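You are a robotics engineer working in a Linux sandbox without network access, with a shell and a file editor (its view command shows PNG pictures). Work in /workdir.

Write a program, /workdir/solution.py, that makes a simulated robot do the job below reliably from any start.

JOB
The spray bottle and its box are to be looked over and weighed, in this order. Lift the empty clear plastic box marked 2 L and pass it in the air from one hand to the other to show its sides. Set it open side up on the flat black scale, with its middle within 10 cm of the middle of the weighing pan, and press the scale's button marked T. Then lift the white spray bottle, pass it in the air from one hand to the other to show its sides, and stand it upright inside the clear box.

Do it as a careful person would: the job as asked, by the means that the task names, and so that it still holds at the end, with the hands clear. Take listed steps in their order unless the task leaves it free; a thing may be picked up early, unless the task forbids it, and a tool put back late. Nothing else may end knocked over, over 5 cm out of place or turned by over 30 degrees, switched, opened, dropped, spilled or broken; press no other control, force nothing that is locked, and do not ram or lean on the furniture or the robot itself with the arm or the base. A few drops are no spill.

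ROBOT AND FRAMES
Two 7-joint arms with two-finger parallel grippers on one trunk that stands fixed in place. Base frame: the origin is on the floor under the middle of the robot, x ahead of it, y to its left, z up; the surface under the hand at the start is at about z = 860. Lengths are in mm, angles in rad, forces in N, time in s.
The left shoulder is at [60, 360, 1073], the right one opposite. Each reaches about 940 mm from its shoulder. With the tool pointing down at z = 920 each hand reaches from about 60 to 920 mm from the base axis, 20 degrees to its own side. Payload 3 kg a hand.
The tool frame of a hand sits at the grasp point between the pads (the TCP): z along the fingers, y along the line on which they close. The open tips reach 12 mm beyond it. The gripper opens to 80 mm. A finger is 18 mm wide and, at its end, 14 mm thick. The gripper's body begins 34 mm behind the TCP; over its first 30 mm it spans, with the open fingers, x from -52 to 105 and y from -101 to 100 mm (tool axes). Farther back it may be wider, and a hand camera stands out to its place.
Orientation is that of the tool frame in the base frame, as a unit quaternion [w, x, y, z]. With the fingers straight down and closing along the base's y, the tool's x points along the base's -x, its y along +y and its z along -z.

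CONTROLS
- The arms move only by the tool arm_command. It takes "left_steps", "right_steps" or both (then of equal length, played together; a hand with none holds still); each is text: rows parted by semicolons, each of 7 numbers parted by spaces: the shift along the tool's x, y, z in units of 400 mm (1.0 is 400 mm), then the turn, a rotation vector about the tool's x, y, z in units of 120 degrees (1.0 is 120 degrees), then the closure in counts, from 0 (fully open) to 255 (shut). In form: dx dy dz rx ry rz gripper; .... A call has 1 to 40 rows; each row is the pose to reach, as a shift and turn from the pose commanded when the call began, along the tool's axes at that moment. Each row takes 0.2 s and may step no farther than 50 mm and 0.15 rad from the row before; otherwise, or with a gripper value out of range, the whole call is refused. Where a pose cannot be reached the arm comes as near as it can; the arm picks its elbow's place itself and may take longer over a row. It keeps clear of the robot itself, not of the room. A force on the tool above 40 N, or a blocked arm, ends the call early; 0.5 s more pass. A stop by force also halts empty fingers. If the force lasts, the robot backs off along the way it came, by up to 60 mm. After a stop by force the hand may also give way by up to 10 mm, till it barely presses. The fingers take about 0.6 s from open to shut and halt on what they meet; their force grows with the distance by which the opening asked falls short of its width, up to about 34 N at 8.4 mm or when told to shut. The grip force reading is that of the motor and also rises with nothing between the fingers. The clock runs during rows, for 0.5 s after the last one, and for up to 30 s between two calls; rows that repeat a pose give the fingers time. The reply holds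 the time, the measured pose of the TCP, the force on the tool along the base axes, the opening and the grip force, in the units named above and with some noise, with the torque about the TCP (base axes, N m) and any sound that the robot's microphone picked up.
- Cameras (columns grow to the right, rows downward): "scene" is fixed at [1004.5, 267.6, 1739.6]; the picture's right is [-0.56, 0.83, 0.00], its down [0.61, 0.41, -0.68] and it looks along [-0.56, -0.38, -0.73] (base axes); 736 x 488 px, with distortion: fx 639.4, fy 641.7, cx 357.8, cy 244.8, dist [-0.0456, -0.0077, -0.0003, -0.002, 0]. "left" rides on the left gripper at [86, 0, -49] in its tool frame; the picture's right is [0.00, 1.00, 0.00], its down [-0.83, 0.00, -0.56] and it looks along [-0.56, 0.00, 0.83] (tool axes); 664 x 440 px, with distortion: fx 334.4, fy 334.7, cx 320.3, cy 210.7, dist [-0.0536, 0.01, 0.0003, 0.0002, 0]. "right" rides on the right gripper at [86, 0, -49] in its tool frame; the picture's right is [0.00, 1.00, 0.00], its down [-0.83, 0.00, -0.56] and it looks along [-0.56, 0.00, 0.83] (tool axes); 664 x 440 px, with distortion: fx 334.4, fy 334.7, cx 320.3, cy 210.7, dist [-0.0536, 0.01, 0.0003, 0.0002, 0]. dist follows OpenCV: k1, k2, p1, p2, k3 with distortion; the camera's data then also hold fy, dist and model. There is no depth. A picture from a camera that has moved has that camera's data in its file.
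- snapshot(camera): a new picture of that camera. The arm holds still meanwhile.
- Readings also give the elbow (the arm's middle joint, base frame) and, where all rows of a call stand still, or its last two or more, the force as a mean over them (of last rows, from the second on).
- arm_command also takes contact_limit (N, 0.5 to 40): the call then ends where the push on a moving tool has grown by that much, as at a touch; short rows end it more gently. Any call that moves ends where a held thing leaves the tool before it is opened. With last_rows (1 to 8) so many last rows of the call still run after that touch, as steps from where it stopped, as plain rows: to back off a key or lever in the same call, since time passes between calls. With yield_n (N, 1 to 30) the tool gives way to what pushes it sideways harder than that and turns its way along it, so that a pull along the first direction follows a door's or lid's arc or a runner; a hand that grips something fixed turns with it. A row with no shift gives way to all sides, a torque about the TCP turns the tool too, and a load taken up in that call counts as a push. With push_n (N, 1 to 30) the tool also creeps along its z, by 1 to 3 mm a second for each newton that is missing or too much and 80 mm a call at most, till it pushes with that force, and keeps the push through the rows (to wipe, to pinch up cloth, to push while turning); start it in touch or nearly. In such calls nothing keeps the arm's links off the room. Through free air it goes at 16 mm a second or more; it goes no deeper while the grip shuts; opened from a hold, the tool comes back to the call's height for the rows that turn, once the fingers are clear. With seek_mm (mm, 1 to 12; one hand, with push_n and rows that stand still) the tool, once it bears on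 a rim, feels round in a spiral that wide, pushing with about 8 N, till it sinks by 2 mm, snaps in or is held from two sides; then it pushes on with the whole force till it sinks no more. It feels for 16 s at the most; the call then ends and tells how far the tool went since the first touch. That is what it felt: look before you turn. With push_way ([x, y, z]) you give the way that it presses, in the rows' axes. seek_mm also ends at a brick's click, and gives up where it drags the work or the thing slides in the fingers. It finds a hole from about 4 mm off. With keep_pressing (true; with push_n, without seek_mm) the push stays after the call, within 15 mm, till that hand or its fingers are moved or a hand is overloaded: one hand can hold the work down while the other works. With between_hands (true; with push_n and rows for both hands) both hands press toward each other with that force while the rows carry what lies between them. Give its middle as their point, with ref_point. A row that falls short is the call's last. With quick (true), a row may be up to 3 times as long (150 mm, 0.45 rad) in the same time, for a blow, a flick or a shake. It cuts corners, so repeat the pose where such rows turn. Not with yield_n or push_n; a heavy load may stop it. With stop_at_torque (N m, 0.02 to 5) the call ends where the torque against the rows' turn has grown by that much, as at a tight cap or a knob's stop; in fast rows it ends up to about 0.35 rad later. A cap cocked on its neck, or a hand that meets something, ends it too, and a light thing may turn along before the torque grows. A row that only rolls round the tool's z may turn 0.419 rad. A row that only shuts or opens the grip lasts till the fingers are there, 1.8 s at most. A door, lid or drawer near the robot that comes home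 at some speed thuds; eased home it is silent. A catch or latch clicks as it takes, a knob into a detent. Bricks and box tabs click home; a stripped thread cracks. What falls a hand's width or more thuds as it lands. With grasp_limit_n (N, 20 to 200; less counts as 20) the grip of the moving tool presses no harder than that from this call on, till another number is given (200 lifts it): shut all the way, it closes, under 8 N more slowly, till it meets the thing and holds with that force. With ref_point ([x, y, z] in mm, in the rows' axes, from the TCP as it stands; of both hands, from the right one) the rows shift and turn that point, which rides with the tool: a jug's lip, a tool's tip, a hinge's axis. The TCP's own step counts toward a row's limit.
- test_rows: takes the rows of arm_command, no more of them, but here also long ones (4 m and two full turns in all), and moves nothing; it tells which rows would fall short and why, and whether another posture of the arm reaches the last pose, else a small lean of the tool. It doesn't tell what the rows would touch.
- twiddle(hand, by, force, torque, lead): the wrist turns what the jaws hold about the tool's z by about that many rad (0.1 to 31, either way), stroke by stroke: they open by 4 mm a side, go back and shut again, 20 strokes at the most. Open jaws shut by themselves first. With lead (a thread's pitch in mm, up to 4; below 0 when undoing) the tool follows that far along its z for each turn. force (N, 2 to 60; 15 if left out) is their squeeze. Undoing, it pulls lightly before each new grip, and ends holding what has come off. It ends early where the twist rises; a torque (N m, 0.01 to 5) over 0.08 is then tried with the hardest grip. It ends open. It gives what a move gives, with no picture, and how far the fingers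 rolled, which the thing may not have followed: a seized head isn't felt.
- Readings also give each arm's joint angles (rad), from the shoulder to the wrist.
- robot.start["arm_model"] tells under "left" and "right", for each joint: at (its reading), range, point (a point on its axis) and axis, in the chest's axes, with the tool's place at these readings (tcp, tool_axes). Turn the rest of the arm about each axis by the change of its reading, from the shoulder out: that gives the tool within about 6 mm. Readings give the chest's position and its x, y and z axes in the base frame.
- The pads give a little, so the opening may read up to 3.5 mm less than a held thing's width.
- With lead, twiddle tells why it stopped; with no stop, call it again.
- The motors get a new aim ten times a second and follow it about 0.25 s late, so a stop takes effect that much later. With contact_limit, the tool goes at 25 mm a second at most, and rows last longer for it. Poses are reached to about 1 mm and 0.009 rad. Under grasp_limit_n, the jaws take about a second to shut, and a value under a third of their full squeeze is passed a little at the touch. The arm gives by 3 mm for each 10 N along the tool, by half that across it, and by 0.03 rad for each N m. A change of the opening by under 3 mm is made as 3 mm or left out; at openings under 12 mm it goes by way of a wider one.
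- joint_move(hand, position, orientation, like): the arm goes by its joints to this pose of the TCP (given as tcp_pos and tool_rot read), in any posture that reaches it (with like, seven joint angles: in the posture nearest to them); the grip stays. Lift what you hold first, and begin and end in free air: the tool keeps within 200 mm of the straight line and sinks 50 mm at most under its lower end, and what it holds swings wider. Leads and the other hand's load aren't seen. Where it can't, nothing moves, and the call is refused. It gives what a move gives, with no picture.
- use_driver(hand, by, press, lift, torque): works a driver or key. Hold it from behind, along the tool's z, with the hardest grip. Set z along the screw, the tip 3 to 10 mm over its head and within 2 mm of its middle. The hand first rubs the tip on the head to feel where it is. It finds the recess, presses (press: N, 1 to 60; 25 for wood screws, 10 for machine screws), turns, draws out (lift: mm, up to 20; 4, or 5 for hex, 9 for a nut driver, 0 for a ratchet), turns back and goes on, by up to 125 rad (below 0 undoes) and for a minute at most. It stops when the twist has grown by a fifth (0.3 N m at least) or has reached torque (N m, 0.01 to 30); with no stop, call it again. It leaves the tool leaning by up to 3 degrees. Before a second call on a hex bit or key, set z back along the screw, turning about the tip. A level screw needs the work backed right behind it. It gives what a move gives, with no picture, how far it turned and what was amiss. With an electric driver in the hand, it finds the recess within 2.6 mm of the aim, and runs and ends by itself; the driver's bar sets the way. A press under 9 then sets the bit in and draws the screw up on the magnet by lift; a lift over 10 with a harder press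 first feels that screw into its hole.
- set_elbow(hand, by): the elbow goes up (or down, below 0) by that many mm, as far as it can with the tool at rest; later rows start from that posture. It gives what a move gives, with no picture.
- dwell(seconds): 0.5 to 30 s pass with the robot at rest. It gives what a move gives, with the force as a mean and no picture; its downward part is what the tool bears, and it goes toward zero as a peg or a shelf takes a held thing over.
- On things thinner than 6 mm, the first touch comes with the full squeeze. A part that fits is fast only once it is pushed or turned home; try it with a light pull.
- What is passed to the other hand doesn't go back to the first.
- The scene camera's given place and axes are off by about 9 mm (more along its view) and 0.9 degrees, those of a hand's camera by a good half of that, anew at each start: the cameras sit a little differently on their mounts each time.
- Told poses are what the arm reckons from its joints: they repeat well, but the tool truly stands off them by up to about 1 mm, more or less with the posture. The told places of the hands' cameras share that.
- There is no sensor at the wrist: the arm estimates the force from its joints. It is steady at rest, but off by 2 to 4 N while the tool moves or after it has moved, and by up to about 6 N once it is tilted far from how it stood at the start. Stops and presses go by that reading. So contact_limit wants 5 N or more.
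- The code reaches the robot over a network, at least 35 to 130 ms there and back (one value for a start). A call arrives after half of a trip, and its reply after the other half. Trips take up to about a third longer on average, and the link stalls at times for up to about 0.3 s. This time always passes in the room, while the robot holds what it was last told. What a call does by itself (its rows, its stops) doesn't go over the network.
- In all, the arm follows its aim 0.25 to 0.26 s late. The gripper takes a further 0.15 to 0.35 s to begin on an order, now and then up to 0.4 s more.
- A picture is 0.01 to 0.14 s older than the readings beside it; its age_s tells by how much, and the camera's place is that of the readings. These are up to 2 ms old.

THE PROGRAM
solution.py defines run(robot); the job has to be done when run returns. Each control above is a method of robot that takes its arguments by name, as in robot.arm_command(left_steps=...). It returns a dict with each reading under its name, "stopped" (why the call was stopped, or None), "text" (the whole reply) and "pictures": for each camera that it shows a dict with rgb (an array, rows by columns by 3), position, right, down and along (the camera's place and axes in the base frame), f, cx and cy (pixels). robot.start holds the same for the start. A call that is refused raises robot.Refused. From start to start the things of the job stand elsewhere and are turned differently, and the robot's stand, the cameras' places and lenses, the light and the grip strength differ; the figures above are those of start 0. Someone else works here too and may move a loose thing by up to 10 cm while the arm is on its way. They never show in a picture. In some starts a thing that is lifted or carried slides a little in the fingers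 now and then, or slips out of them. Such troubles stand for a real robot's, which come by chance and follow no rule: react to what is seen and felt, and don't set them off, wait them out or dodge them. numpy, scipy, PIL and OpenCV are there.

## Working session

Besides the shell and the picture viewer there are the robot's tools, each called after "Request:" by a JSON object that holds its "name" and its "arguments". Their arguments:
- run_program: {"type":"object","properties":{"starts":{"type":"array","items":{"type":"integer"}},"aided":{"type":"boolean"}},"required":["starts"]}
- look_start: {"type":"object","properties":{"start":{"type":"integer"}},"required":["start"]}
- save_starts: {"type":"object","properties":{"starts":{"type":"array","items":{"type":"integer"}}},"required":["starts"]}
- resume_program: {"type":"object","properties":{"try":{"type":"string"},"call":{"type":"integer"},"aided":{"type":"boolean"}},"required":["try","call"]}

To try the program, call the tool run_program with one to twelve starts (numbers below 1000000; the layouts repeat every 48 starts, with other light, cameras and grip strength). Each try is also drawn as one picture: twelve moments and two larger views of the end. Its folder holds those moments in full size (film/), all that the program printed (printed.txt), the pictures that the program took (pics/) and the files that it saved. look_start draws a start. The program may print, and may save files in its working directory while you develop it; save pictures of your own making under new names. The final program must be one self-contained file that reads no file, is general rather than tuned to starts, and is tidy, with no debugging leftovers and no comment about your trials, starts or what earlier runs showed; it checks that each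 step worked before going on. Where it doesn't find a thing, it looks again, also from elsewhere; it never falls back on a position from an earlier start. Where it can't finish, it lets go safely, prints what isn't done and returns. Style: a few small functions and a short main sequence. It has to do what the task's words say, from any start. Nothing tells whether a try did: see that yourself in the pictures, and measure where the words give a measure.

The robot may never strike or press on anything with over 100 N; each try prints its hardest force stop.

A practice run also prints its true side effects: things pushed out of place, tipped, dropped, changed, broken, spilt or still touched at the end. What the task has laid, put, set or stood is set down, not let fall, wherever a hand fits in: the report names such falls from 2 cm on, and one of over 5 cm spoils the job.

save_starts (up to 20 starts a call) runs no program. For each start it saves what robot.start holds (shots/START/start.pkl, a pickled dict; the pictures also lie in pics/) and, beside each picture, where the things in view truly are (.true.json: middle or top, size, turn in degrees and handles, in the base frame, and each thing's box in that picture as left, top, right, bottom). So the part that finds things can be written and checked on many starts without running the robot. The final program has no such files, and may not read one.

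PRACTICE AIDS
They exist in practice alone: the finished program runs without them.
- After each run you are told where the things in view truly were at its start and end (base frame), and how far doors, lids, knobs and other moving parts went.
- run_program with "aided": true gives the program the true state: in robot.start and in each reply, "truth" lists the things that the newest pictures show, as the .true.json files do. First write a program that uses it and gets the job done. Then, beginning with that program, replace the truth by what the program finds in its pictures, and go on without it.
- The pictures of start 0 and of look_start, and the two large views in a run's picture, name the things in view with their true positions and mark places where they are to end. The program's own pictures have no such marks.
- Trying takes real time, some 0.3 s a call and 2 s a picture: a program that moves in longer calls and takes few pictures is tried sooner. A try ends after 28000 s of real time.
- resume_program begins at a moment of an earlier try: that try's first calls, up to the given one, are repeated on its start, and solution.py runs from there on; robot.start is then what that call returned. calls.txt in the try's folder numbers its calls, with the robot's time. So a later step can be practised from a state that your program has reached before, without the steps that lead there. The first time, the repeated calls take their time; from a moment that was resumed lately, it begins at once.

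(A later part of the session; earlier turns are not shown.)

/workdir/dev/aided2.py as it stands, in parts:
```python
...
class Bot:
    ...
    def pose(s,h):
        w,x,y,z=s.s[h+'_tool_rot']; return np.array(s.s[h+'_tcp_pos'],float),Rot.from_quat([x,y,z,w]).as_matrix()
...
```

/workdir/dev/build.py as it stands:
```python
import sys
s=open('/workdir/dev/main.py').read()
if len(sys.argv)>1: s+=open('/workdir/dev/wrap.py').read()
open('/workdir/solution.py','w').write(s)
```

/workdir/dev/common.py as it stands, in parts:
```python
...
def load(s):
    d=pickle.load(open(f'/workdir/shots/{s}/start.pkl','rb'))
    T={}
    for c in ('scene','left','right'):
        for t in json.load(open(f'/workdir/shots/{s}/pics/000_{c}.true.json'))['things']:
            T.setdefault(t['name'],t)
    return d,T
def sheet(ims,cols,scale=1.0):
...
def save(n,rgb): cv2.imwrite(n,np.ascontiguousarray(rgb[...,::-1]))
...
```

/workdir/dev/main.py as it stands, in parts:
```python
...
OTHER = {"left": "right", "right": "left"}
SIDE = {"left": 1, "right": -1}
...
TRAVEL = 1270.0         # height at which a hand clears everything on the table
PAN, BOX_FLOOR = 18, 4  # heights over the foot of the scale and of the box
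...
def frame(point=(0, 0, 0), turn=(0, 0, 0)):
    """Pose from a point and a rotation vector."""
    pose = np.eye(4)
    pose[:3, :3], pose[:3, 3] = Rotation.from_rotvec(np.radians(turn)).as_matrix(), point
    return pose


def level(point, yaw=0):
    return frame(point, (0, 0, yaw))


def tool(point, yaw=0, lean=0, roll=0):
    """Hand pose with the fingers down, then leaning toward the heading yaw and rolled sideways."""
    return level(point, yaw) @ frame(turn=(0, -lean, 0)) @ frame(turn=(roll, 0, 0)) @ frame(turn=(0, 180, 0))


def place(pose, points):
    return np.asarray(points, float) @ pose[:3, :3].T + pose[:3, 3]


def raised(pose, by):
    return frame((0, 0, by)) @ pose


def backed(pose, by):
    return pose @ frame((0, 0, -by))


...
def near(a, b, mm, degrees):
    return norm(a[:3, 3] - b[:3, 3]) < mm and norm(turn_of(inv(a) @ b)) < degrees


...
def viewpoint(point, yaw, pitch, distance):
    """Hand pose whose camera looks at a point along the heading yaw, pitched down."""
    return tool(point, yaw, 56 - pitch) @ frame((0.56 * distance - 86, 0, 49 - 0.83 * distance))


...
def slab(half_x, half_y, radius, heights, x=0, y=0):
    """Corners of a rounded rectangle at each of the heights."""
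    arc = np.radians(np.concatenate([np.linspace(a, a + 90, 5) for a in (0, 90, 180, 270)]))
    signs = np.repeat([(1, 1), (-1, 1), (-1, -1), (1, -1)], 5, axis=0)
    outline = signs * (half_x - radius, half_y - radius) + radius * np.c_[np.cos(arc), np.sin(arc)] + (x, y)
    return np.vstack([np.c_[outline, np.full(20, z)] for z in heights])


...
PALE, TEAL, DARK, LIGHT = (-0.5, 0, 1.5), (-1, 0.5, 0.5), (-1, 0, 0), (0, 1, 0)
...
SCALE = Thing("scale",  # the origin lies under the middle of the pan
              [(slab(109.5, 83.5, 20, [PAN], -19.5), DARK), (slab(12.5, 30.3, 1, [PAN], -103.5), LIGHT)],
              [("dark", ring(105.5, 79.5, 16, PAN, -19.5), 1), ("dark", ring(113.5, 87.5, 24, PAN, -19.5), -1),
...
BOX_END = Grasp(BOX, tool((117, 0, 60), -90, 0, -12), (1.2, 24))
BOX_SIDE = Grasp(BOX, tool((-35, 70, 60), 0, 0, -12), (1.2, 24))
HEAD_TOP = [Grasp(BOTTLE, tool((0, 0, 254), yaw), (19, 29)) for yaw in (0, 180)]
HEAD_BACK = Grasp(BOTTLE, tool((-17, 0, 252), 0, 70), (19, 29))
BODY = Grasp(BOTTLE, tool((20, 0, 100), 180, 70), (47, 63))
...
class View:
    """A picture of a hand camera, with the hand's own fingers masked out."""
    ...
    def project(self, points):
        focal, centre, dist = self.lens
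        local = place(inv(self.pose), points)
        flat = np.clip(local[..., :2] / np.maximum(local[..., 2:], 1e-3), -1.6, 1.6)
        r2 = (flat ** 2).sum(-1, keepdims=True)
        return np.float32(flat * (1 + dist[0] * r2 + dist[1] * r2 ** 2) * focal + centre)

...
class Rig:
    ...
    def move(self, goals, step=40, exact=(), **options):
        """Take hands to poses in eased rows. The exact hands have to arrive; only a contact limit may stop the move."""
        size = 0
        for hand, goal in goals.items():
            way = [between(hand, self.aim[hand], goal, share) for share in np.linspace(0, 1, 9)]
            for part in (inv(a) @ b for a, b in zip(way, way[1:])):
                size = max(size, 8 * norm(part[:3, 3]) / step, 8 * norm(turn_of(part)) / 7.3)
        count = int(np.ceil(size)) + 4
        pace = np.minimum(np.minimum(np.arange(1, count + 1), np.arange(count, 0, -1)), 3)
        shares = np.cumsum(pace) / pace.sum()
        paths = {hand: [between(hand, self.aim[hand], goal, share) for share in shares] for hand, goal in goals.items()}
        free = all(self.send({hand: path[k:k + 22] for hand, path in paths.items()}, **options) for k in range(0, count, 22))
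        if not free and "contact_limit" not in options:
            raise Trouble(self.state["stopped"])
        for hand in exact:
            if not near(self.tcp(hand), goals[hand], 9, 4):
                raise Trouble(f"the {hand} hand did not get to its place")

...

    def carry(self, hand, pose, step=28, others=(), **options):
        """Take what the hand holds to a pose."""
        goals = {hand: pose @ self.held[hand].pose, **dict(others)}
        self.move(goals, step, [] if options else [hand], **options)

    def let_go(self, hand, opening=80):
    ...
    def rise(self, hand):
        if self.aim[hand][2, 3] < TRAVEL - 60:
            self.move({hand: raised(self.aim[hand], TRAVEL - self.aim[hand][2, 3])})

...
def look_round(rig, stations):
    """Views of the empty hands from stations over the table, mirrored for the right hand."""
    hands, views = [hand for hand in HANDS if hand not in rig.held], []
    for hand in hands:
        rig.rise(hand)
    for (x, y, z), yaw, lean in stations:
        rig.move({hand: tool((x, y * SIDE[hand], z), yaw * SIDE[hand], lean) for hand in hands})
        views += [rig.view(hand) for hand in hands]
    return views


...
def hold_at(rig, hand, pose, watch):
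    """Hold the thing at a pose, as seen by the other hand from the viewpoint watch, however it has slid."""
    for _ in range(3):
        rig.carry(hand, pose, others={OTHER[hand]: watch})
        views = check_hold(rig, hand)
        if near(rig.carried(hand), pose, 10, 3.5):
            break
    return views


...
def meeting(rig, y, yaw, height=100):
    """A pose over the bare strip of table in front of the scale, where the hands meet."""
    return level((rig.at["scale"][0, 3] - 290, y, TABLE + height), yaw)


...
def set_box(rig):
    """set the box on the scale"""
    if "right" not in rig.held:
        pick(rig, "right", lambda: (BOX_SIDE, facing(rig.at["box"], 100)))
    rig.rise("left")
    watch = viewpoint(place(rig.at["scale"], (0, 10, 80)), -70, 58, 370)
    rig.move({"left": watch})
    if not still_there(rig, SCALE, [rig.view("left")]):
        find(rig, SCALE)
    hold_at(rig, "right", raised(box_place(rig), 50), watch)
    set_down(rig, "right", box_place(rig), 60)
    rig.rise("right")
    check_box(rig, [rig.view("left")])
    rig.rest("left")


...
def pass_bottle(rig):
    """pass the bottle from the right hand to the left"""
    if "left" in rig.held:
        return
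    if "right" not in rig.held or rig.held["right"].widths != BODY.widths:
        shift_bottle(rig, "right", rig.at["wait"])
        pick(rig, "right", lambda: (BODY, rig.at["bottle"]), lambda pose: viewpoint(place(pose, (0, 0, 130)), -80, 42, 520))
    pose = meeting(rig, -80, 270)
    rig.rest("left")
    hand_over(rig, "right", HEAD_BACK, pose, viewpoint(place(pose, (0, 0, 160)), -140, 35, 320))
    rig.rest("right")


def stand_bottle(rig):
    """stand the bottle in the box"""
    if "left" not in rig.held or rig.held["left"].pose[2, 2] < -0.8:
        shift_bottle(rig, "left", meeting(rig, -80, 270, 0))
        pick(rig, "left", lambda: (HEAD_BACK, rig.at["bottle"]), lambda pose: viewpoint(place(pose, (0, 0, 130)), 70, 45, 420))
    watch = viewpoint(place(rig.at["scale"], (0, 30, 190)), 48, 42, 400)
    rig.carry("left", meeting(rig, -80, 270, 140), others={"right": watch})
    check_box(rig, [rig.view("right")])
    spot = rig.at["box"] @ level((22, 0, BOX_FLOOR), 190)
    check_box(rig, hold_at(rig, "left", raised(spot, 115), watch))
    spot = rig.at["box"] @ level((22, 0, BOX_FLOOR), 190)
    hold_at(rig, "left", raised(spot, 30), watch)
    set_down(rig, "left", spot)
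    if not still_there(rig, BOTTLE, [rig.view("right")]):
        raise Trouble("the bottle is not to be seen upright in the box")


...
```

Request:
{"name": "run_program", "arguments": {"starts": [100], "aided": true}}

```text
start 100: the program ran to its end; ended at 187 s after 84 calls; force stops 0; side effects: none; picture: runs/010_start100/film.png
truly, at the start (base frame, mm): finished parts box middle [538.0, 1.0, 901.0], turned -99.0 degrees; bench scale pan top [833.0, -150.0, 878.0], turned -90.0 degrees; bench scale tare button middle [729.0, -205.0, 879.0], slid to -0.0 (shut 0.0, open 2.0); spray bottle middle [535.0, -225.0, 995.0], turned 56.0 degrees; tray top [538.0, 1.0, 864.0], turned -99.0 degrees; spray bottle trigger middle [514.0, -256.0, 1085.0], turned to -0.0 degrees (shut 0.0, open 20.0); thick printed peg middle [705.0, 105.0, 875.0], turned -90.0 degrees; printed peg middle [720.0, 155.0, 875.0], turned -90.0 degrees; printed hook middle [731.0, 34.0, 864.0], turned -140.0 degrees; printed test cube middle [810.0, 15.0, 870.0], turned -75.0 degrees; printed hook middle [801.0, 121.0, 864.0], turned -65.0 degrees; filament scrap middle [733.0, -278.0, 861.0], turned -60.0 degrees
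truly, at the end (base frame, mm): finished parts box middle [543.0, 31.0, 901.0], turned -90.0 degrees; bench scale pan top [833.0, -150.0, 878.0], turned -90.0 degrees; bench scale tare button middle [729.0, -205.0, 879.0], slid to -0.0 (shut 0.0, open 2.0); spray bottle middle [572.0, -556.0, 995.0], turned 70.0 degrees; tray top [543.0, 31.0, 864.0], turned -90.0 degrees; spray bottle trigger middle [559.0, -591.0, 1085.0], turned to -0.0 degrees (shut 0.0, open 20.0)
truly, parts that move: bench scale tare button slides from 0 (shut) to 2 (open) mm: -0 at the start, -0 to -0 on the way, -0 at the end; spray bottle trigger turns from 0 (shut) to 20 (open) degrees: -0 at the start, -0 to -0 on the way, -0 at the end; printer file button slides from 0 (shut) to 2 (open) mm: -0 at the start, -0 to -0 on the way, -0 at the end; printer heat button slides from 0 (shut) to 2 (open) mm: -0 at the start, -0 to -0 on the way, -0 at the end; print bed slides from -32 (shut) to 32 (open) mm: 0 at the start, 0 to 0 on the way, 0 at the end; printer carriage slides from -55 (shut) to 30 (open) mm: 0 at the start, 0 to 0 on the way, 0 at the end; print head slides from 0 (shut) to 100 (open) mm: 90 at the start, 90 to 90 on the way, 90 at the end; printer power switch turns from -11 (shut) to 11 (open) degrees: -11 at the start, -11 to -11 on the way, -11 at the end
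```

```bash
cd /workdir && cut -c1-200 runs/010_start100/printed.txt | head -75
```

```text
STEP survey
  r 2.1 [ 404 -318 1270] e0/0.0 Fz 0.6 op 80.0 q 0.0 -0.6 0.1 2.2 0.0 1.6 0.1  
  l 5.2 [ 480  331 1260] e1/0.1 Fz 0.2 op 80.0 q 0.3 -0.3 -0.1 1.9 -0.2 1.7 -0.7  
  r 5.2 [ 480 -329 1259] e1/0.1 Fz 0.0 op 80.0 q 0.2 -0.3 -0.0 1.9 -0.1 1.7 -0.7  
  l 8.4 [ 470  230 1310] e0/0.4 Fz 1.0 op 80.0 q 0.2 -0.1 0.0 1.6 0.1 2.0 0.3  
  r 8.4 [ 471 -229 1310] e1/0.3 Fz 1.3 op 80.0 q 0.1 -0.1 0.1 1.6 0.1 2.0 0.3  
  l 11.5 [ 520  210 1230] e0/0.2 Fz 1.6 op 80.0 q 0.2 -0.2 0.1 1.8 0.2 1.6 1.0  
  r 11.5 [ 520 -210 1230] e0/0.2 Fz 0.4 op 80.0 q 0.1 -0.2 0.1 1.8 0.2 1.6 1.0  
  l 14.9 [ 561  480 1330] e1/0.2 Fz 1.7 op 80.0 q -0.0 0.1 -0.2 1.2 -0.1 2.0 -0.6  
  r 14.9 [ 560 -480 1330] e0/0.2 Fz 0.6 op 80.0 q -0.1 0.1 -0.1 1.2 -0.1 2.0 -0.6  
CAL [[6.7, 0.2, -9.3, 0.2, -0.4, -0.0], [3.2, 2.1, 4.7, 0.0, -0.4, 0.4]]
DETECT v7 scale (833 -151 860 y-0 t0.0) ['0.64/439', '0.56/402', '0.25/468', '0.26/436'] true [833.0, -150.0, 878.0]
DETECT v7 box (538 0 860 y81 t0.0) ['0.58/532', '0.26/531', '0.23/519', '0.37/221'] true [538.0, 1.0, 901.0] y-99.0 t0
DETECT v7 bottle (538 -222 860 y-125 t0.0) ['0.71/469', '0.71/468', '0.71/475', '0.71/470'] true [535.0, -225.0, 995.0] y56.0 t0
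STEP clear_way
  r 27.1 [ 538 -222 1270] e0/0.2 Fz 0.1 op 80.0 q 0.1 -0.2 0.1 1.8 0.0 1.6 -0.7  
FIT v8 bottle (538 -222 860 y-125 t0.0) -> (536 -221 860 y-124 t0.0) q0.79 n121 true [535.0, -225.0, 995.0] y56.0 t0 ERR [-1.1  1.5 -0. ]
  r 29.1 [ 538 -222 1224] e0/0.3 Fz -0.2 op 80.0 q 0.1 -0.2 0.1 1.9 0.0 1.4 -0.7  
FIT v9 bottle (536 -221 860 y-124 t0.0) -> (536 -220 860 y-125 t0.0) q0.71 n131 true [535.0, -225.0, 995.0] y56.0 t0 ERR [-0.7  1.7  0. ]
  r 34.5 [ 536 -220 1114] e0/0.2 Fz 0.7 op 80.0 q 0.1 -0.2 0.1 2.2 0.0 1.2 -0.7 14 
  r 36.7 [ 536 -220 1114] e0/0.1 Fz 0.4 op 24.0 q 0.1 -0.2 0.1 2.2 0.0 1.2 -0.7  
  r 38.9 [ 536 -221 1154] e0/0.2 Fz -8.7 op 24.0 q 0.1 -0.2 0.1 2.1 0.0 1.3 -0.7  
  r 40.5 [ 536 -221 1154] e0/0.0 Fz -8.7 op 24.0 q 0.1 -0.2 0.1 2.1 0.0 1.3 -0.7  
  r 44.5 [ 573 -551 1153] e1/0.4 Fz -8.0 op 24.0 q -0.1 -0.0 -0.3 1.9 -0.0 1.3 -1.6  
  r 46.1 [ 573 -551 1138] e1/0.4 Fz -8.3 op 24.0 q -0.1 -0.0 -0.3 1.9 -0.0 1.2 -1.6  
  r 48.6 [ 573 -552 1114] e12/0.4 Fz -5.3 op 24.0 q -0.1 -0.0 -0.3 2.0 -0.0 1.2 -1.6 6 stopped in row 9 (right hand): TOUCH
  r 50.6 [ 573 -551 1114] e1/0.3 Fz -0.6 op 79.8 q -0.1 -0.0 -0.3 2.0 -0.0 1.2 -1.6  
  r 53.0 [ 572 -551 1234] e0/0.3 Fz -0.6 op 79.8 q -0.1 -0.0 -0.3 1.7 -0.0 1.5 -1.6  
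FIT v10 bottle (573 -551 860 y-110 t0.0) -> (571 -551 860 y-110 t0.0) q0.78 n130 true [572.0, -556.0, 995.0] y70.0 t0 ERR [-2.2  1.5 -0. ]
  r 56.6 [ 439 -371 1300] e1/0.3 Fz -0.2 op 79.8 q -0.1 -0.5 0.1 2.0 0.0 1.7 -0.1  
STEP pass_box
  l 59.9 [ 560  138 1270] e0/0.4 Fz 0.2 op 80.0 q 0.2 -0.1 0.1 1.6 0.2 1.5 0.2  
FIT v11 box (538 0 860 y81 t0.0) -> (539 3 860 y81 t0.0) q0.72 n104 true [538.0, 1.0, 901.0] y-99.0 t0 ERR [ 1.2  2.1 -0. ]
  l 62.9 [ 560  139 1028] e0/0.4 Fz 1.7 op 80.0 q 0.3 0.0 0.1 2.2 0.3 0.9 0.1  
FIT v12 box (539 3 860 y81 t0.0) -> (538 4 860 y81 t0.0) q0.54 n145 true [538.0, 1.0, 901.0] y-99.0 t0 ERR [ 0.3  3.3 -0. ]
  l 68.2 [557 120 920] e1/0.3 Fz 2.2 op 80.0 q 0.3 0.2 0.1 2.2 0.3 0.7 0.0 14 
  l 70.2 [556 120 921] e1/0.3 Fz 1.0 op 17.3 q 0.3 0.2 0.1 2.2 0.3 0.7 0.0  
  l 72.4 [557 120 960] e1/0.4 Fz -2.1 op 17.3 q 0.3 0.1 0.1 2.2 0.3 0.8 0.1  
  l 74.7 [ 556  121 1020] e1/0.0 Fz -0.8 op 17.3 q 0.3 0.0 0.1 2.2 0.2 0.9 0.1  
  l 78.9 [ 543  148 1021] e1/0.3 Fz 0.3 op 17.3 q 0.2 -0.0 0.1 2.3 0.3 0.9 0.2  
  r 78.9 [ 540  -26 1223] e3/0.6 Fz -0.8 op 79.8 q 0.3 0.1 0.4 1.5 -0.1 1.6 -0.9  
FIT v13 box (543 31 961 y90 t0.2) -> (542 29 963 y90 t0.5) q0.64 n155 true [544.0, 30.0, 1001.0] y-90.0 t0 ERR [-2.3 -1.2  3.1]
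FIT v13 box (543 31 961 y90 t0.2) -> (542 29 963 y90 t0.3) q0.64 n155 true [544.0, 30.0, 1001.0] y-90.0 t0 ERR [-2.3 -1.1  3. ]
  r 81.4 [ 450   -5 1112] e3/0.3 Fz -0.8 op 79.8 q 0.3 -0.2 0.4 2.2 -0.1 1.0 -0.8  
  r 85.8 [ 468   -5 1023] e4/0.6 Fz -0.6 op 79.8 q 0.3 -0.0 0.4 2.3 -0.2 0.8 -0.7 14 
  r 88.0 [ 469   -5 1022] e3/0.0 Fz 0.0 op 5.8 q 0.3 -0.0 0.4 2.3 -0.2 0.7 -0.7  
  l 90.0 [ 542  147 1020] e1/0.1 Fz 1.3 op 80.0 q 0.2 -0.0 0.1 2.3 0.3 0.8 0.2  
  l 92.4 [ 543  170 1137] e0/0.1 Fz 2.2 op 80.0 q 0.2 -0.2 0.1 2.1 0.2 1.1 0.2  
STEP set_box
  l 94.6 [ 542  170 1270] e0/0.1 Fz 2.6 op 80.0 q 0.2 -0.2 0.1 1.8 0.2 1.5 0.3  
  l 97.3 [ 686   53 1231] e143/30.3 Fz 2.6 op 80.0 q 0.4 0.8 0.2 0.4 -0.0 2.0 -0.2  
FIT v14 scale (833 -151 860 y-0 t0.0) -> (834 -144 860 y1 t0.0) q0.75 n94 true [833.0, -150.0, 878.0] ERR [ 0.9  5.8 -0. ]
  r 98.5 [ 488  -17 1020] e358/33.6 Fz -1.1 op 4.6 q 0.3 -0.0 0.4 2.3 -0.2 0.7 -0.8  
  l 98.5 [ 687   52 1229] e141/30.0 Fz 3.2 op 80.0 q 0.4 0.8 0.2 0.4 -0.0 1.9 -0.2  
Trouble while trying to set the box on the scale: the right hand did not get to its place
  l 102.2 [ 441  371 1300] e1/0.3 Fz 0.8 op 80.0 q 0.1 -0.5 -0.1 2.0 -0.0 1.7 0.0  
STEP set_box
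  l 105.6 [ 704   74 1228] e140/17.9 Fz 2.3 op 80.0 q 0.4 0.8 0.1 0.5 -0.1 1.9 -0.5  
FIT v15 scale (834 -144 860 y1 t0.0) -> (834 -143 860 y1 t0.0) q0.74 n93 true [833.0, -150.0, 878.0] ERR [ 1.1  6.8 -0. ]
  r 106.8 [ 509  -28 1018] e334/31.1 Fz -1.0 op 4.6 q 0.3 0.0 0.4 2.2 -0.2 0.7 -0.9  
  l 106.8 [ 704   72 1226] e139/17.5 Fz 2.5 op 80.0 q 0.4 0.8 0.1 0.5 -0.1 1.9 -0.5  
Trouble while trying to set the box on the scale: the right hand did not get to its place
  l 110.4 [ 441  370 1299] e1/0.4 Fz 1.6 op 80.0 q 0.2 -0.5 -0.1 2.0 -0.1 1.7 0.0  
STEP set_box
  l 114.1 [ 705   74 1226] e139/17.8 Fz 1.4 op 80.0 q 0.4 0.8 0.0 0.4 -0.0 1.9 -0.5  
FIT v16 scale (834 -143 860 y1 t0.0) -> (835 -144 860 y1 t0.0) q0.75 n93 true [833.0, -150.0, 878.0] ERR [ 1.6  5.9 -0. ]
  r 115.3 [ 530  -39 1016] e310/29.2 Fz -1.3 op 4.6 q 0.2 0.1 0.4 2.2 -0.2 0.7 -0.9  
  l 115.3 [ 705   73 1224] e137/17.3 Fz 2.3 op 80.0 q 0.4 0.8 0.0 0.5 -0.0 1.9 -0.5  
Trouble while trying to set the box on the scale: the right hand did not get to its place
  l 118.9 [ 439  370 1301] e1/0.1 Fz 2.3 op 80.0 q 0.2 -0.5 -0.1 2.0 -0.1 1.7 0.0  
STEP set_box
  l 123.0 [ 703   75 1228] e142/18.1 Fz 1.0 op 80.0 q 0.4 0.8 0.0 0.4 -0.0 1.9 -0.5  
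FIT v17 scale (835 -144 860 y1 t0.0) -> (835 -144 860 y1 t0.0) q0.75 n93 true [833.0, -150.0, 878.0] ERR [1.6 6.1 0. ]
  r 125.0 [ 550  -50 1015] e289/27.6 Fz -0.7 op 4.6 q 0.2 0.1 0.4 2.2 -0.2 0.7 -1.0  
  l 125.0 [ 704   72 1226] e139/17.5 Fz 2.4 op 80.0 q 0.4 0.8 0.0 0.5 -0.0 1.9 -0.5  
```

```bash
cd /workdir && python3 - <<'E'
s=open('dev/main.py').read()
def rep(a,b,n=1):
    global s
    assert s.count(a)>=1,a
    s=s.replace(a,b)
rep('''    def carry(self, hand, pose, step=28, others=(), **options):
        """Take what the hand holds to a pose."""
        goals = {hand: pose @ self.held[hand].pose, **dict(others)}
        self.move(goals, step, [] if options else [hand], **options)
''','''    def carry(self, hand, pose, step=28, **options):
        """Take what the hand holds to a pose."""
        self.move({hand: pose @ self.held[hand].pose}, step, [] if options else [hand], **options)
''')
rep('''        size = 0
        for hand, goal in goals.items():''','''        if all(near(self.aim[hand], goal, 1, 0.3) for hand, goal in goals.items()):
            return
        size = 0
        for hand, goal in goals.items():''')
rep('''        rig.carry(hand, pose, others={OTHER[hand]: watch})
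''','''        rig.carry(hand, pose)
        rig.move({OTHER[hand]: watch})
''')
rep('''        rig.rise(hand)
        for stage in (raised(close_by, TRAVEL - close_by[2, 3]), close_by):
            rig.move({hand: stage, **({watcher: watch(pose)} if watch else {})})
''','''        rig.rise(hand)
        for stage in (raised(close_by, TRAVEL - close_by[2, 3]), close_by):
            rig.move({hand: stage})
            if watch:
                rig.move({watcher: watch(pose)})
''')
rep('''    rig.carry("left", meeting(rig, -80, 270, 140), others={"right": watch})
''','''    rig.carry("left", meeting(rig, -80, 270, 140))
    rig.move({"right": watch})
''')
rep("viewpoint(place(rig.at[\"scale\"], (0, 10, 80)), -70, 58, 370)","viewpoint(place(rig.at[\"scale\"], (0, 10, 80)), -52, 42, 500)")
rep("tool((-35, 70, 60), 0, 0, -12)","tool((-35, 70, 58), 0, 0, -12)")
rep("slab(109.5, 83.5, 20, [PAN], -19.5), DARK","slab(109.5, 83.5, 20, [7, PAN], -19.5), DARK")
open('dev/main.py','w').write(s)
E
cat > dev/t8.py <<'E'
import sys; sys.path.insert(0,'/workdir/dev')
from main import *
def reach(h,T):
    S=np.array([60,360*SIDE[h],1073.]); W=place(T,(0,0,-210))-S; z=T[:3,2]
    a=W@z; p=norm(W-a*z); return np.hypot(a,p-88)
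for P in ((733,-100),(733,-200),(833,-100),(833,-200)):
    sc=level((*P,860)); K=level((P[0]-260,P[1]-400,860),250); M=level((P[0]-290,-80,960),270); B=level((P[0]-290,30,960),90); D=sc@level((5,28,18),125); E=D@level((22,0,4),190)
    L={'boxwatch':('right',viewpoint(place(B,(-10,0,82)),90,62,270)),'scalewatch':('left',viewpoint(place(sc,(0,10,80)),-52,42,500)),
       'bodywatch':('left',viewpoint(place(K,(0,0,130)),-80,42,520)),'bodywatch2':('left',viewpoint(place(K,(0,0,130)),-80,33,600)),'passwatch':('left',viewpoint(place(M,(0,0,160)),-140,35,320)),'passwatch2':('left',viewpoint(place(M,(0,0,160)),-128,30,320)),
       'standwatch':('right',viewpoint(place(sc,(0,30,190)),48,42,400)),'hover':('left',raised(E,115)@HEAD_BACK.pose),'boxset':('right',raised(D,50)@BOX_SIDE.pose),'bodyhigh':('right',raised(backed(K@BODY.pose,110),273)),'rewatch':('right',viewpoint(place(M,(0,0,30)),70,45,420))}
    print(P,' '.join('%s %s %.0f;'%(k,np.round(T[:3,3]).astype(int),reach(h,T)) for k,(h,T) in L.items()))
E
python3 dev/t8.py
```

```text
(733, -100) boxwatch [ 443  -27 1223] 568; scalewatch [ 563  128 1248] 555; bodywatch [ 422 -213 1312] 690; bodywatch2 [ 403 -101 1306] 576; passwatch [ 569   26 1289] 690; passwatch2 [ 553   61 1274] 642; standwatch [ 598 -220 1291] 588; hover [ 713  -42 1249] 567; boxset [ 701 -141  986] 558; bodyhigh [ 431 -616 1271] 535; rewatch [ 373 -271 1256] 437;
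(733, -200) boxwatch [ 443  -27 1223] 568; scalewatch [ 563   28 1248] 590; bodywatch [ 422 -313 1312] 759; bodywatch2 [ 403 -201 1306] 636; passwatch [ 569   26 1289] 690; passwatch2 [ 553   61 1274] 642; standwatch [ 598 -320 1291] 582; hover [ 713 -142 1249] 620; boxset [ 701 -241  986] 536; bodyhigh [ 431 -716 1271] 617; rewatch [ 373 -271 1256] 437;
(833, -100) boxwatch [ 543  -27 1223] 628; scalewatch [ 663  128 1248] 630; bodywatch [ 522 -213 1312] 739; bodywatch2 [ 503 -101 1306] 630; passwatch [ 669   26 1289] 766; passwatch2 [ 653   61 1274] 720; standwatch [ 698 -220 1291] 664; hover [ 813  -42 1249] 652; boxset [ 801 -141  986] 653; bodyhigh [ 531 -616 1271] 583; rewatch [ 473 -271 1256] 494;
(833, -200) boxwatch [ 543  -27 1223] 628; scalewatch [ 663   28 1248] 662; bodywatch [ 522 -313 1312] 805; bodywatch2 [ 503 -201 1306] 686; passwatch [ 669   26 1289] 766; passwatch2 [ 653   61 1274] 720; standwatch [ 698 -320 1291] 658; hover [ 813 -142 1249] 699; boxset [ 801 -241  986] 633; bodyhigh [ 531 -716 1271] 659; rewatch [ 473 -271 1256] 494;
```

```bash
cd /workdir && sed -i 's/-80, 42, 520)/-80, 33, 600)/; s/-140, 35, 320)/-124, 28, 320)/' dev/main.py && python3 dev/build.py dev && python3 -c "import solution"
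```

```text
(no output)
```

Request:
{"name": "run_program", "arguments": {"starts": [100], "aided": true}}

```text
start 100: the program ran to its end; ended at 713 s after 355 calls; force stops 0; side effects: none; picture: runs/011_start100/film.png
truly, at the start (base frame, mm): finished parts box middle [538.0, 1.0, 901.0], turned -99.0 degrees; bench scale pan top [833.0, -150.0, 878.0], turned -90.0 degrees; bench scale tare button middle [729.0, -205.0, 879.0], slid to -0.0 (shut 0.0, open 2.0); spray bottle middle [535.0, -225.0, 995.0], turned 56.0 degrees; tray top [538.0, 1.0, 864.0], turned -99.0 degrees; spray bottle trigger middle [514.0, -256.0, 1085.0], turned to -0.0 degrees (shut 0.0, open 20.0); thick printed peg middle [705.0, 105.0, 875.0], turned -90.0 degrees; printed peg middle [720.0, 155.0, 875.0], turned -90.0 degrees; printed hook middle [731.0, 34.0, 864.0], turned -140.0 degrees; printed test cube middle [810.0, 15.0, 870.0], turned -75.0 degrees; printed hook middle [801.0, 121.0, 864.0], turned -65.0 degrees; filament scrap middle [733.0, -278.0, 861.0], turned -60.0 degrees
truly, at the end (base frame, mm): finished parts box middle [841.0, -121.0, 919.0], turned -54.0 degrees; bench scale pan top [833.0, -150.0, 878.0], turned -90.0 degrees; bench scale tare button middle [729.0, -205.0, 879.0], slid to -0.0 (shut 0.0, open 2.0); spray bottle middle [538.0, -73.0, 995.0], turned 90.0 degrees; tray top [841.0, -121.0, 882.0], turned -54.0 degrees; spray bottle trigger middle [538.0, -110.0, 1085.0], turned to -0.0 degrees (shut 0.0, open 20.0)
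truly, parts that move: bench scale tare button slides from 0 (shut) to 2 (open) mm: -0 at the start, -0 to 1.5 on the way, -0 at the end; spray bottle trigger turns from 0 (shut) to 20 (open) degrees: -0 at the start, -0 to -0 on the way, -0 at the end; printer file button slides from 0 (shut) to 2 (open) mm: -0 at the start, -0 to -0 on the way, -0 at the end; printer heat button slides from 0 (shut) to 2 (open) mm: -0 at the start, -0 to -0 on the way, -0 at the end; print bed slides from -32 (shut) to 32 (open) mm: 0 at the start, 0 to 0 on the way, 0 at the end; print head slides from 0 (shut) to 100 (open) mm: 90 at the start, 90 to 90 on the way, 90 at the end; printer power switch turns from -11 (shut) to 11 (open) degrees: -11 at the start, -11 to -11 on the way, -11 at the end; printer print button slides from 0 (shut) to 2 (open) mm: -0 at the start, -0 to -0 on the way, -0 at the end
```

```bash
cd /workdir
sed -n '/STEP set_box/,$p' runs/011_start100/printed.txt | cut -c1-180 | head -75; grep Trouble runs/011_start100/printed.txt
```

```text
STEP set_box
  l 93.3 [ 546  170 1269] e1/0.3 Fz 2.2 op 80.0 q 0.2 -0.1 0.1 1.8 0.2 1.5 0.3  
  l 96.3 [ 666   79 1247] e1/0.2 Fz 1.8 op 80.0 q 0.3 0.2 0.2 1.4 0.1 1.3 -0.5  
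FIT v14 scale (835 -149 860 y-0 t0.0) -> (835 -144 860 y1 t0.0) q0.77 n89 true [833.0, -150.0, 878.0] ERR [2.3 5.5 0. ]
  r 101.4 [ 802 -184  987] e2/0.3 Fz -1.3 op 4.3 q -0.0 0.7 0.3 1.4 -0.1 0.9 -1.9  
FIT v15 box (838 -115 929 y126 t0.3) -> (834 -115 919 y126 t6.4) q0.49 n81 true [837.0, -114.0, 960.0] y-54.0 t4 ERR [-2.5  3.9 -0.8]
FIT v15 box (838 -115 929 y126 t0.3) -> (833 -114 919 y126 t6.5) q0.49 n81 true [837.0, -114.0, 960.0] y-54.0 t4 ERR [-3.   4.5 -0.3]
  r 103.2 [ 806 -192  989] e3/0.2 Fz -1.6 op 4.3 q -0.1 0.7 0.4 1.4 -0.1 0.8 -2.0  
FIT v16 box (839 -115 930 y126 t0.2) -> (839 -115 927 y127 t0.1) q0.43 n76 true [841.0, -120.0, 970.0] y-54.0 t3 ERR [-2.   5.3 -1.8]
FIT v16 box (839 -115 930 y126 t0.2) -> (839 -114 927 y127 t0.2) q0.43 n76 true [841.0, -120.0, 970.0] y-54.0 t3 ERR [-2.   5.6 -1.8]
  r 106.6 [ 806 -192  942] e14/0.5 Fz -0.6 op 4.2 q -0.1 0.7 0.4 1.5 -0.1 0.8 -2.0 6 stopped in row 13 (right hand): TOUCH
  r 109.7 [ 806 -192  942] e0/0.7 Fz -1.6 op 60.0 q -0.1 0.7 0.4 1.5 -0.1 0.8 -2.0  
  r 112.1 [ 784 -217 1058] e2/0.7 Fz -0.9 op 60.0 q -0.2 0.5 0.4 1.5 -0.0 0.9 -2.0  
  r 114.7 [ 784 -219 1269] e4/0.7 Fz -0.6 op 60.0 q -0.1 0.6 0.4 0.8 -0.1 1.5 -1.9  
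FIT v17 box (840 -116 878 y126 t0.0) -> (834 -110 878 y126 t0.0) q0.59 n76 true [841.0, -121.0, 919.0] y-54.0 t0 ERR [-7.  11.1  0. ]
  l 118.3 [ 440  370 1298] e2/0.3 Fz 0.9 op 80.0 q 0.0 -0.5 -0.0 2.0 -0.0 1.7 -0.0  
STEP press_tare
  r 122.3 [ 714 -215 1006] e1/1.0 Fz -1.1 op 0.0 q 0.0 0.3 0.2 1.9 0.1 0.7 -0.5  
FIT v18 scale (835 -144 860 y1 t0.0) -> (832 -149 860 y-0 t0.0) q0.43 n170 true [833.0, -150.0, 878.0] ERR [-1.4  1.4  0. ]
  r 127.1 [ 732 -200  909] e1/0.9 Fz -0.7 op 0.0 q 0.0 0.5 0.2 1.8 0.0 0.6 -0.4 14 
  r 129.7 [ 732 -200  893] e9/0.8 Fz 1.6 op 0.0 q 0.1 0.6 0.2 1.8 0.0 0.5 -0.4 8 stopped in row 10 (right hand): TOUCH
  HEARD : click
stopped in row 10 (right hand): the force on the tool changed by as much
  r 131.7 [ 710 -216 1006] e1/0.4 Fz -1.5 op 0.0 q 0.0 0.3 0.2 1.9 0.0 0.7 -0.4  
FIT v19 scale (832 -149 860 y-0 t0.0) -> (832 -149 860 y-0 t0.0) q0.45 n162 true [833.0, -150.0, 878.0] ERR [-1.4  1.4  0. ]
  r 134.8 [ 709 -214 1270] e1/0.4 Fz -0.4 op 0.0 q 0.0 0.2 0.2 1.3 0.0 1.4 -0.4  
  r 137.8 [ 440 -368 1299] e2/0.3 Fz -0.5 op 80.0 q -0.1 -0.5 0.1 2.0 0.0 1.7 -0.1  
STEP pass_bottle
  r 142.2 [ 530 -664 1271] e2/0.1 Fz -1.3 op 80.0 q 1.3 -0.6 -1.9 1.5 0.7 1.7 -1.7  
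  l 146.4 [ 501 -151 1305] e1/0.3 Fz 2.6 op 80.0 q 0.5 0.2 0.4 1.3 0.1 1.3 -0.6  
FIT v20 bottle (573 -550 860 y-110 t0.0) -> (576 -554 860 y-111 t0.0) q0.73 n74 true [574.0, -555.0, 995.0] y70.0 t0 ERR [ 1.  -2.8  0. ]
  r 149.4 [ 531 -665  998] e1/0.2 Fz -1.2 op 80.0 q 1.4 -0.8 -2.1 1.8 0.5 1.4 -2.1  
FIT v21 bottle (576 -554 860 y-111 t0.0) -> (577 -555 860 y-108 t0.0) q0.71 n74 true [574.0, -555.0, 995.0] y70.0 t0 ERR [ 1.8 -3.5  0. ]
  r 154.5 [ 571 -574  960] e1/0.4 Fz -1.7 op 80.0 q 1.5 -0.8 -2.1 2.0 0.5 1.2 -2.1 14 
  r 156.3 [ 571 -574  960] e0/0.4 Fz -1.0 op 55.0 q 1.5 -0.8 -2.1 2.0 0.5 1.2 -2.1  
  r 158.6 [ 571 -573 1000] e1/0.4 Fz -9.2 op 55.0 q 1.4 -0.7 -2.0 2.0 0.5 1.2 -2.1  
  l 162.8 [ 440  370 1298] e2/0.3 Fz 2.2 op 80.0 q 0.0 -0.5 -0.0 2.0 -0.0 1.7 -0.0  
  r 165.0 [ 572 -573 1060] e1/0.1 Fz -9.0 op 55.0 q 1.4 -0.7 -1.9 1.9 0.6 1.3 -2.0  
  r 169.8 [ 541 -100 1058] e2/0.4 Fz -7.9 op 55.0 q 1.9 -0.5 -1.5 2.3 1.1 0.8 -2.2  
  l 174.8 [ 644   72 1266] e2/0.3 Fz 1.6 op 80.0 q 0.3 0.5 -0.0 0.9 0.5 1.9 -1.8  
FIT v22 bottle (541 -80 958 y-90 t0.4) -> (542 -83 957 y-89 t2.8) q0.57 n141 true [542.0, -78.0, 1093.0] y89.0 t3 ERR [-1.  -2.1 -0.6]
FIT v22 bottle (541 -80 958 y-90 t0.4) -> (531 -93 958 y-88 t5.4) q0.56 n131 true [542.0, -78.0, 1093.0] y89.0 t3 ERR [-6.  -6.9 -0.5]
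  l 178.1 [ 539   32 1234] e1/0.4 Fz 0.7 op 80.0 q 0.3 -0.2 0.0 2.1 1.4 1.1 -1.9  
  l 182.4 [ 540  -55 1207] e2/0.1 Fz 3.2 op 80.0 q 0.4 -0.0 0.1 2.1 1.5 1.0 -1.9 14 
  l 184.6 [ 540  -55 1207] e2/0.2 Fz 3.1 op 24.1 q 0.4 -0.0 0.1 2.1 1.5 1.0 -1.9  
  r 186.4 [ 542 -100 1059] e1/0.1 Fz 0.2 op 79.9 q 1.9 -0.5 -1.5 2.3 1.1 0.8 -2.2  
  r 188.9 [ 542 -202 1106] e2/0.5 Fz 0.1 op 79.9 q 1.4 -0.5 -1.3 2.3 0.9 1.0 -2.0  
  r 191.3 [ 542 -203 1269] e1/0.3 Fz -0.2 op 79.9 q 1.2 -0.6 -1.0 2.1 0.8 1.1 -1.7  
  r 195.9 [ 440 -369 1300] e1/0.5 Fz 0.9 op 79.9 q 0.1 -0.5 -0.1 2.0 -0.0 1.7 0.0  
STEP stand_bottle
  l 197.7 [ 541  -64 1251] e1/0.6 Fz -8.6 op 24.0 q 0.4 -0.0 0.1 2.0 1.4 1.0 -1.8  
  r 200.5 [ 696 -268 1290] e2/0.3 Fz -1.1 op 79.9 q 0.2 0.2 -0.1 1.3 0.2 1.5 -0.8  
FIT v23 box (834 -110 878 y126 t0.0) -> (835 -125 878 y126 t0.0) q0.64 n88 true [841.0, -121.0, 919.0] y-54.0 t0 ERR [-6.  -4.2  0. ]
DETECT v23 box None ['0.64/88', '0.65/88', '0.29/98', '0.29/81', '0.21/63', '0.26/92', '0.43/86', '0.15/61', '0.19/81'] true [841.0, -121.0, 919.0] y-54.0 t0
  r 204.3 [ 480 -329 1260] e1/0.6 Fz -1.4 op 79.9 q 0.2 -0.3 -0.0 1.9 -0.2 1.7 -0.7  
  r 207.3 [ 470 -228 1308] e2/0.3 Fz -0.7 op 79.9 q 0.2 -0.1 0.1 1.6 0.1 2.0 0.3  
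  r 210.2 [ 520 -209 1230] e1/0.5 Fz -0.5 op 79.9 q 0.1 -0.2 0.1 1.8 0.2 1.6 1.0  
DETECT v26 box (858 -433 860 y91 t0.0) ['0.37/179', '0.38/145', '0.48/141', '0.41/116', '0.51/140', '0.28/129', '0.46/116', '0.25/189'] true [841.0, -121.0, 919.0] y-54.0 t0
Trouble while trying to stand the bottle in the box: the box is not at its place on the scale
  r 214.7 [ 439 -369 1300] e1/0.4 Fz -0.8 op 79.9 q 0.1 -0.5 -0.1 2.0 -0.1 1.7 0.0  
STEP set_box
  r 218.7 [ 766 -468 1270] e2/0.4 Fz -1.4 op 79.9 q -0.0 0.5 -0.3 1.0 0.2 1.5 -1.8  
FIT v27 box (858 -433 860 y91 t0.0) -> (883 -418 860 y89 t0.0) q0.38 n90 true [841.0, -121.0, 919.0] y-54.0 t0 ERR [  41.7 -296.8  -18. ]
  r 221.9 [ 480 -329 1259] e2/0.4 Fz -0.3 op 79.9 q 0.3 -0.3 -0.1 1.9 -0.2 1.7 -0.7  
  r 224.8 [ 470 -229 1310] e1/0.4 Fz 0.3 op 79.9 q 0.3 -0.1 -0.0 1.6 0.1 2.0 0.3  
  r 227.7 [ 520 -210 1229] e1/0.4 Fz -0.3 op 79.9 q 0.2 -0.2 0.0 1.8 0.2 1.6 1.0  
DETECT v30 box (858 -434 860 y91 t0.0) ['0.50/141', '0.44/115', '0.30/130', '0.24/190', '0.38/178', '0.49/141', '0.32/169', '0.44/116'] true [841.0, -121.0, 919.0] y-54.0 t0
  r 234.5 [ 762 -465 1270] e1/0.3 Fz -1.7 op 79.9 q -0.2 0.4 -0.0 1.0 0.0 1.5 -1.7  
  r 235.3 [ 766 -469 1270] e1/0.3 Fz -0.2 op 79.9 q -0.2 0.5 -0.0 0.9 0.0 1.5 -1.7  
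FIT v31 box (858 -434 860 y91 t0.0) -> (882 -420 860 y89 t0.0) q0.36 n90 true [841.0, -121.0, 919.0] y-54.0 t0 ERR [  41.3 -298.5  -18. ]
  r 238.4 [ 480 -329 1259] e1/0.2 Fz -0.4 op 79.9 q 0.0 -0.3 0.1 1.9 -0.1 1.7 -0.8  
  r 241.4 [ 470 -229 1310] e1/0.2 Fz 0.4 op 79.9 q -0.0 -0.1 0.2 1.6 0.1 2.0 0.3  
  r 244.3 [ 520 -209 1229] e1/0.1 Fz 0.8 op 79.9 q -0.1 -0.2 0.3 1.8 0.2 1.6 1.0  
DETECT v34 box (857 -434 860 y90 t0.0) ['0.48/141', '0.27/129', '0.44/115', '0.27/183', '0.39/176', '0.41/136', '0.48/136', '0.43/115'] true [841.0, -121.0, 919.0] y-54.0 t0
  r 250.9 [ 761 -465 1270] e2/0.5 Fz -0.5 op 79.9 q -0.3 0.5 0.2 1.0 -0.1 1.5 -1.7  
Trouble while trying to stand the bottle in the box: the box is not at its place on the scale
Trouble while trying to set the box on the scale: the box keeps being elsewhere than it was seen
Trouble while trying to set the box on the scale: the box keeps being elsewhere than it was seen
Trouble while trying to set the box on the scale: the box keeps being elsewhere than it was seen
Trouble while trying to set the box on the scale: the box keeps being elsewhere than it was seen
Trouble while trying to set the box on the scale: the box keeps being elsewhere than it was seen
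Trouble while trying to set the box on the scale: the box keeps being elsewhere than it was seen
Trouble while trying to set the box on the scale: the box keeps being elsewhere than it was seen
```

```bash
cd /workdir && cat > dev/lg.py <<'E'
import sys; sys.path.insert(0,'/workdir/dev')
import pickle, numpy as np, cv2, main as m
from common import sheet, save
TH={'box':m.BOX,'bottle':m.BOTTLE,'scale':m.SCALE}
def read(run): return pickle.load(open(f'/workdir/runs/{run}/log.pkl','rb'))
def view(e): return m.View(e['hand'],e['pic'],e['tcp'],e['opening'],e['mount'])
def true(e,name):
    t=e['truth'].get({'box':'finished parts box','bottle':'spray bottle','scale':'bench scale pan'}[name])
    if not t: return None
    if name=='scale': return m.level(np.array(t['top'])-[0,0,18],t['yaw']+90)
    if name=='box': return m.level(t['centre'],t['yaw'])@m.frame((0,0,-41))
    return m.level(t['centre'],t['yaw']+180)@m.frame((-3.5,0,-135))
def outline(im,v,thing,T,col,k=1):
    for pts,c in thing.parts:
        uv=(v.project(m.place(T,pts))+.5)*k-.5
        cv2.polylines(im,[cv2.convexHull((uv*16).astype(np.int32))],True,col,1,cv2.LINE_AA,4)
def show(e,n,fits=True):
    v=view(e); im=e['pic']['rgb'].copy()
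    if fits:
        for name in {f[0] for f in e['fits']}:
            f=max((f for f in e['fits'] if f[0]==name),key=lambda f:f[3]); outline(im,v,TH[name],f[2],(255,0,0))
    cv2.putText(im,'v%s'%n,(5,28),0,.9,(255,0,255),2); return im
if __name__=='__main__':
    L=read(sys.argv[1]); ns=[int(a) for a in sys.argv[2:]]
    save('/workdir/out/a.png',sheet([show(L[n],n) for n in ns],min(3,len(ns)),.9 if len(ns)>2 else 1.2))
E
python3 dev/lg.py 011_start100 14 15 17 18 20 22 23 26 27
```

```text
(no output)
```

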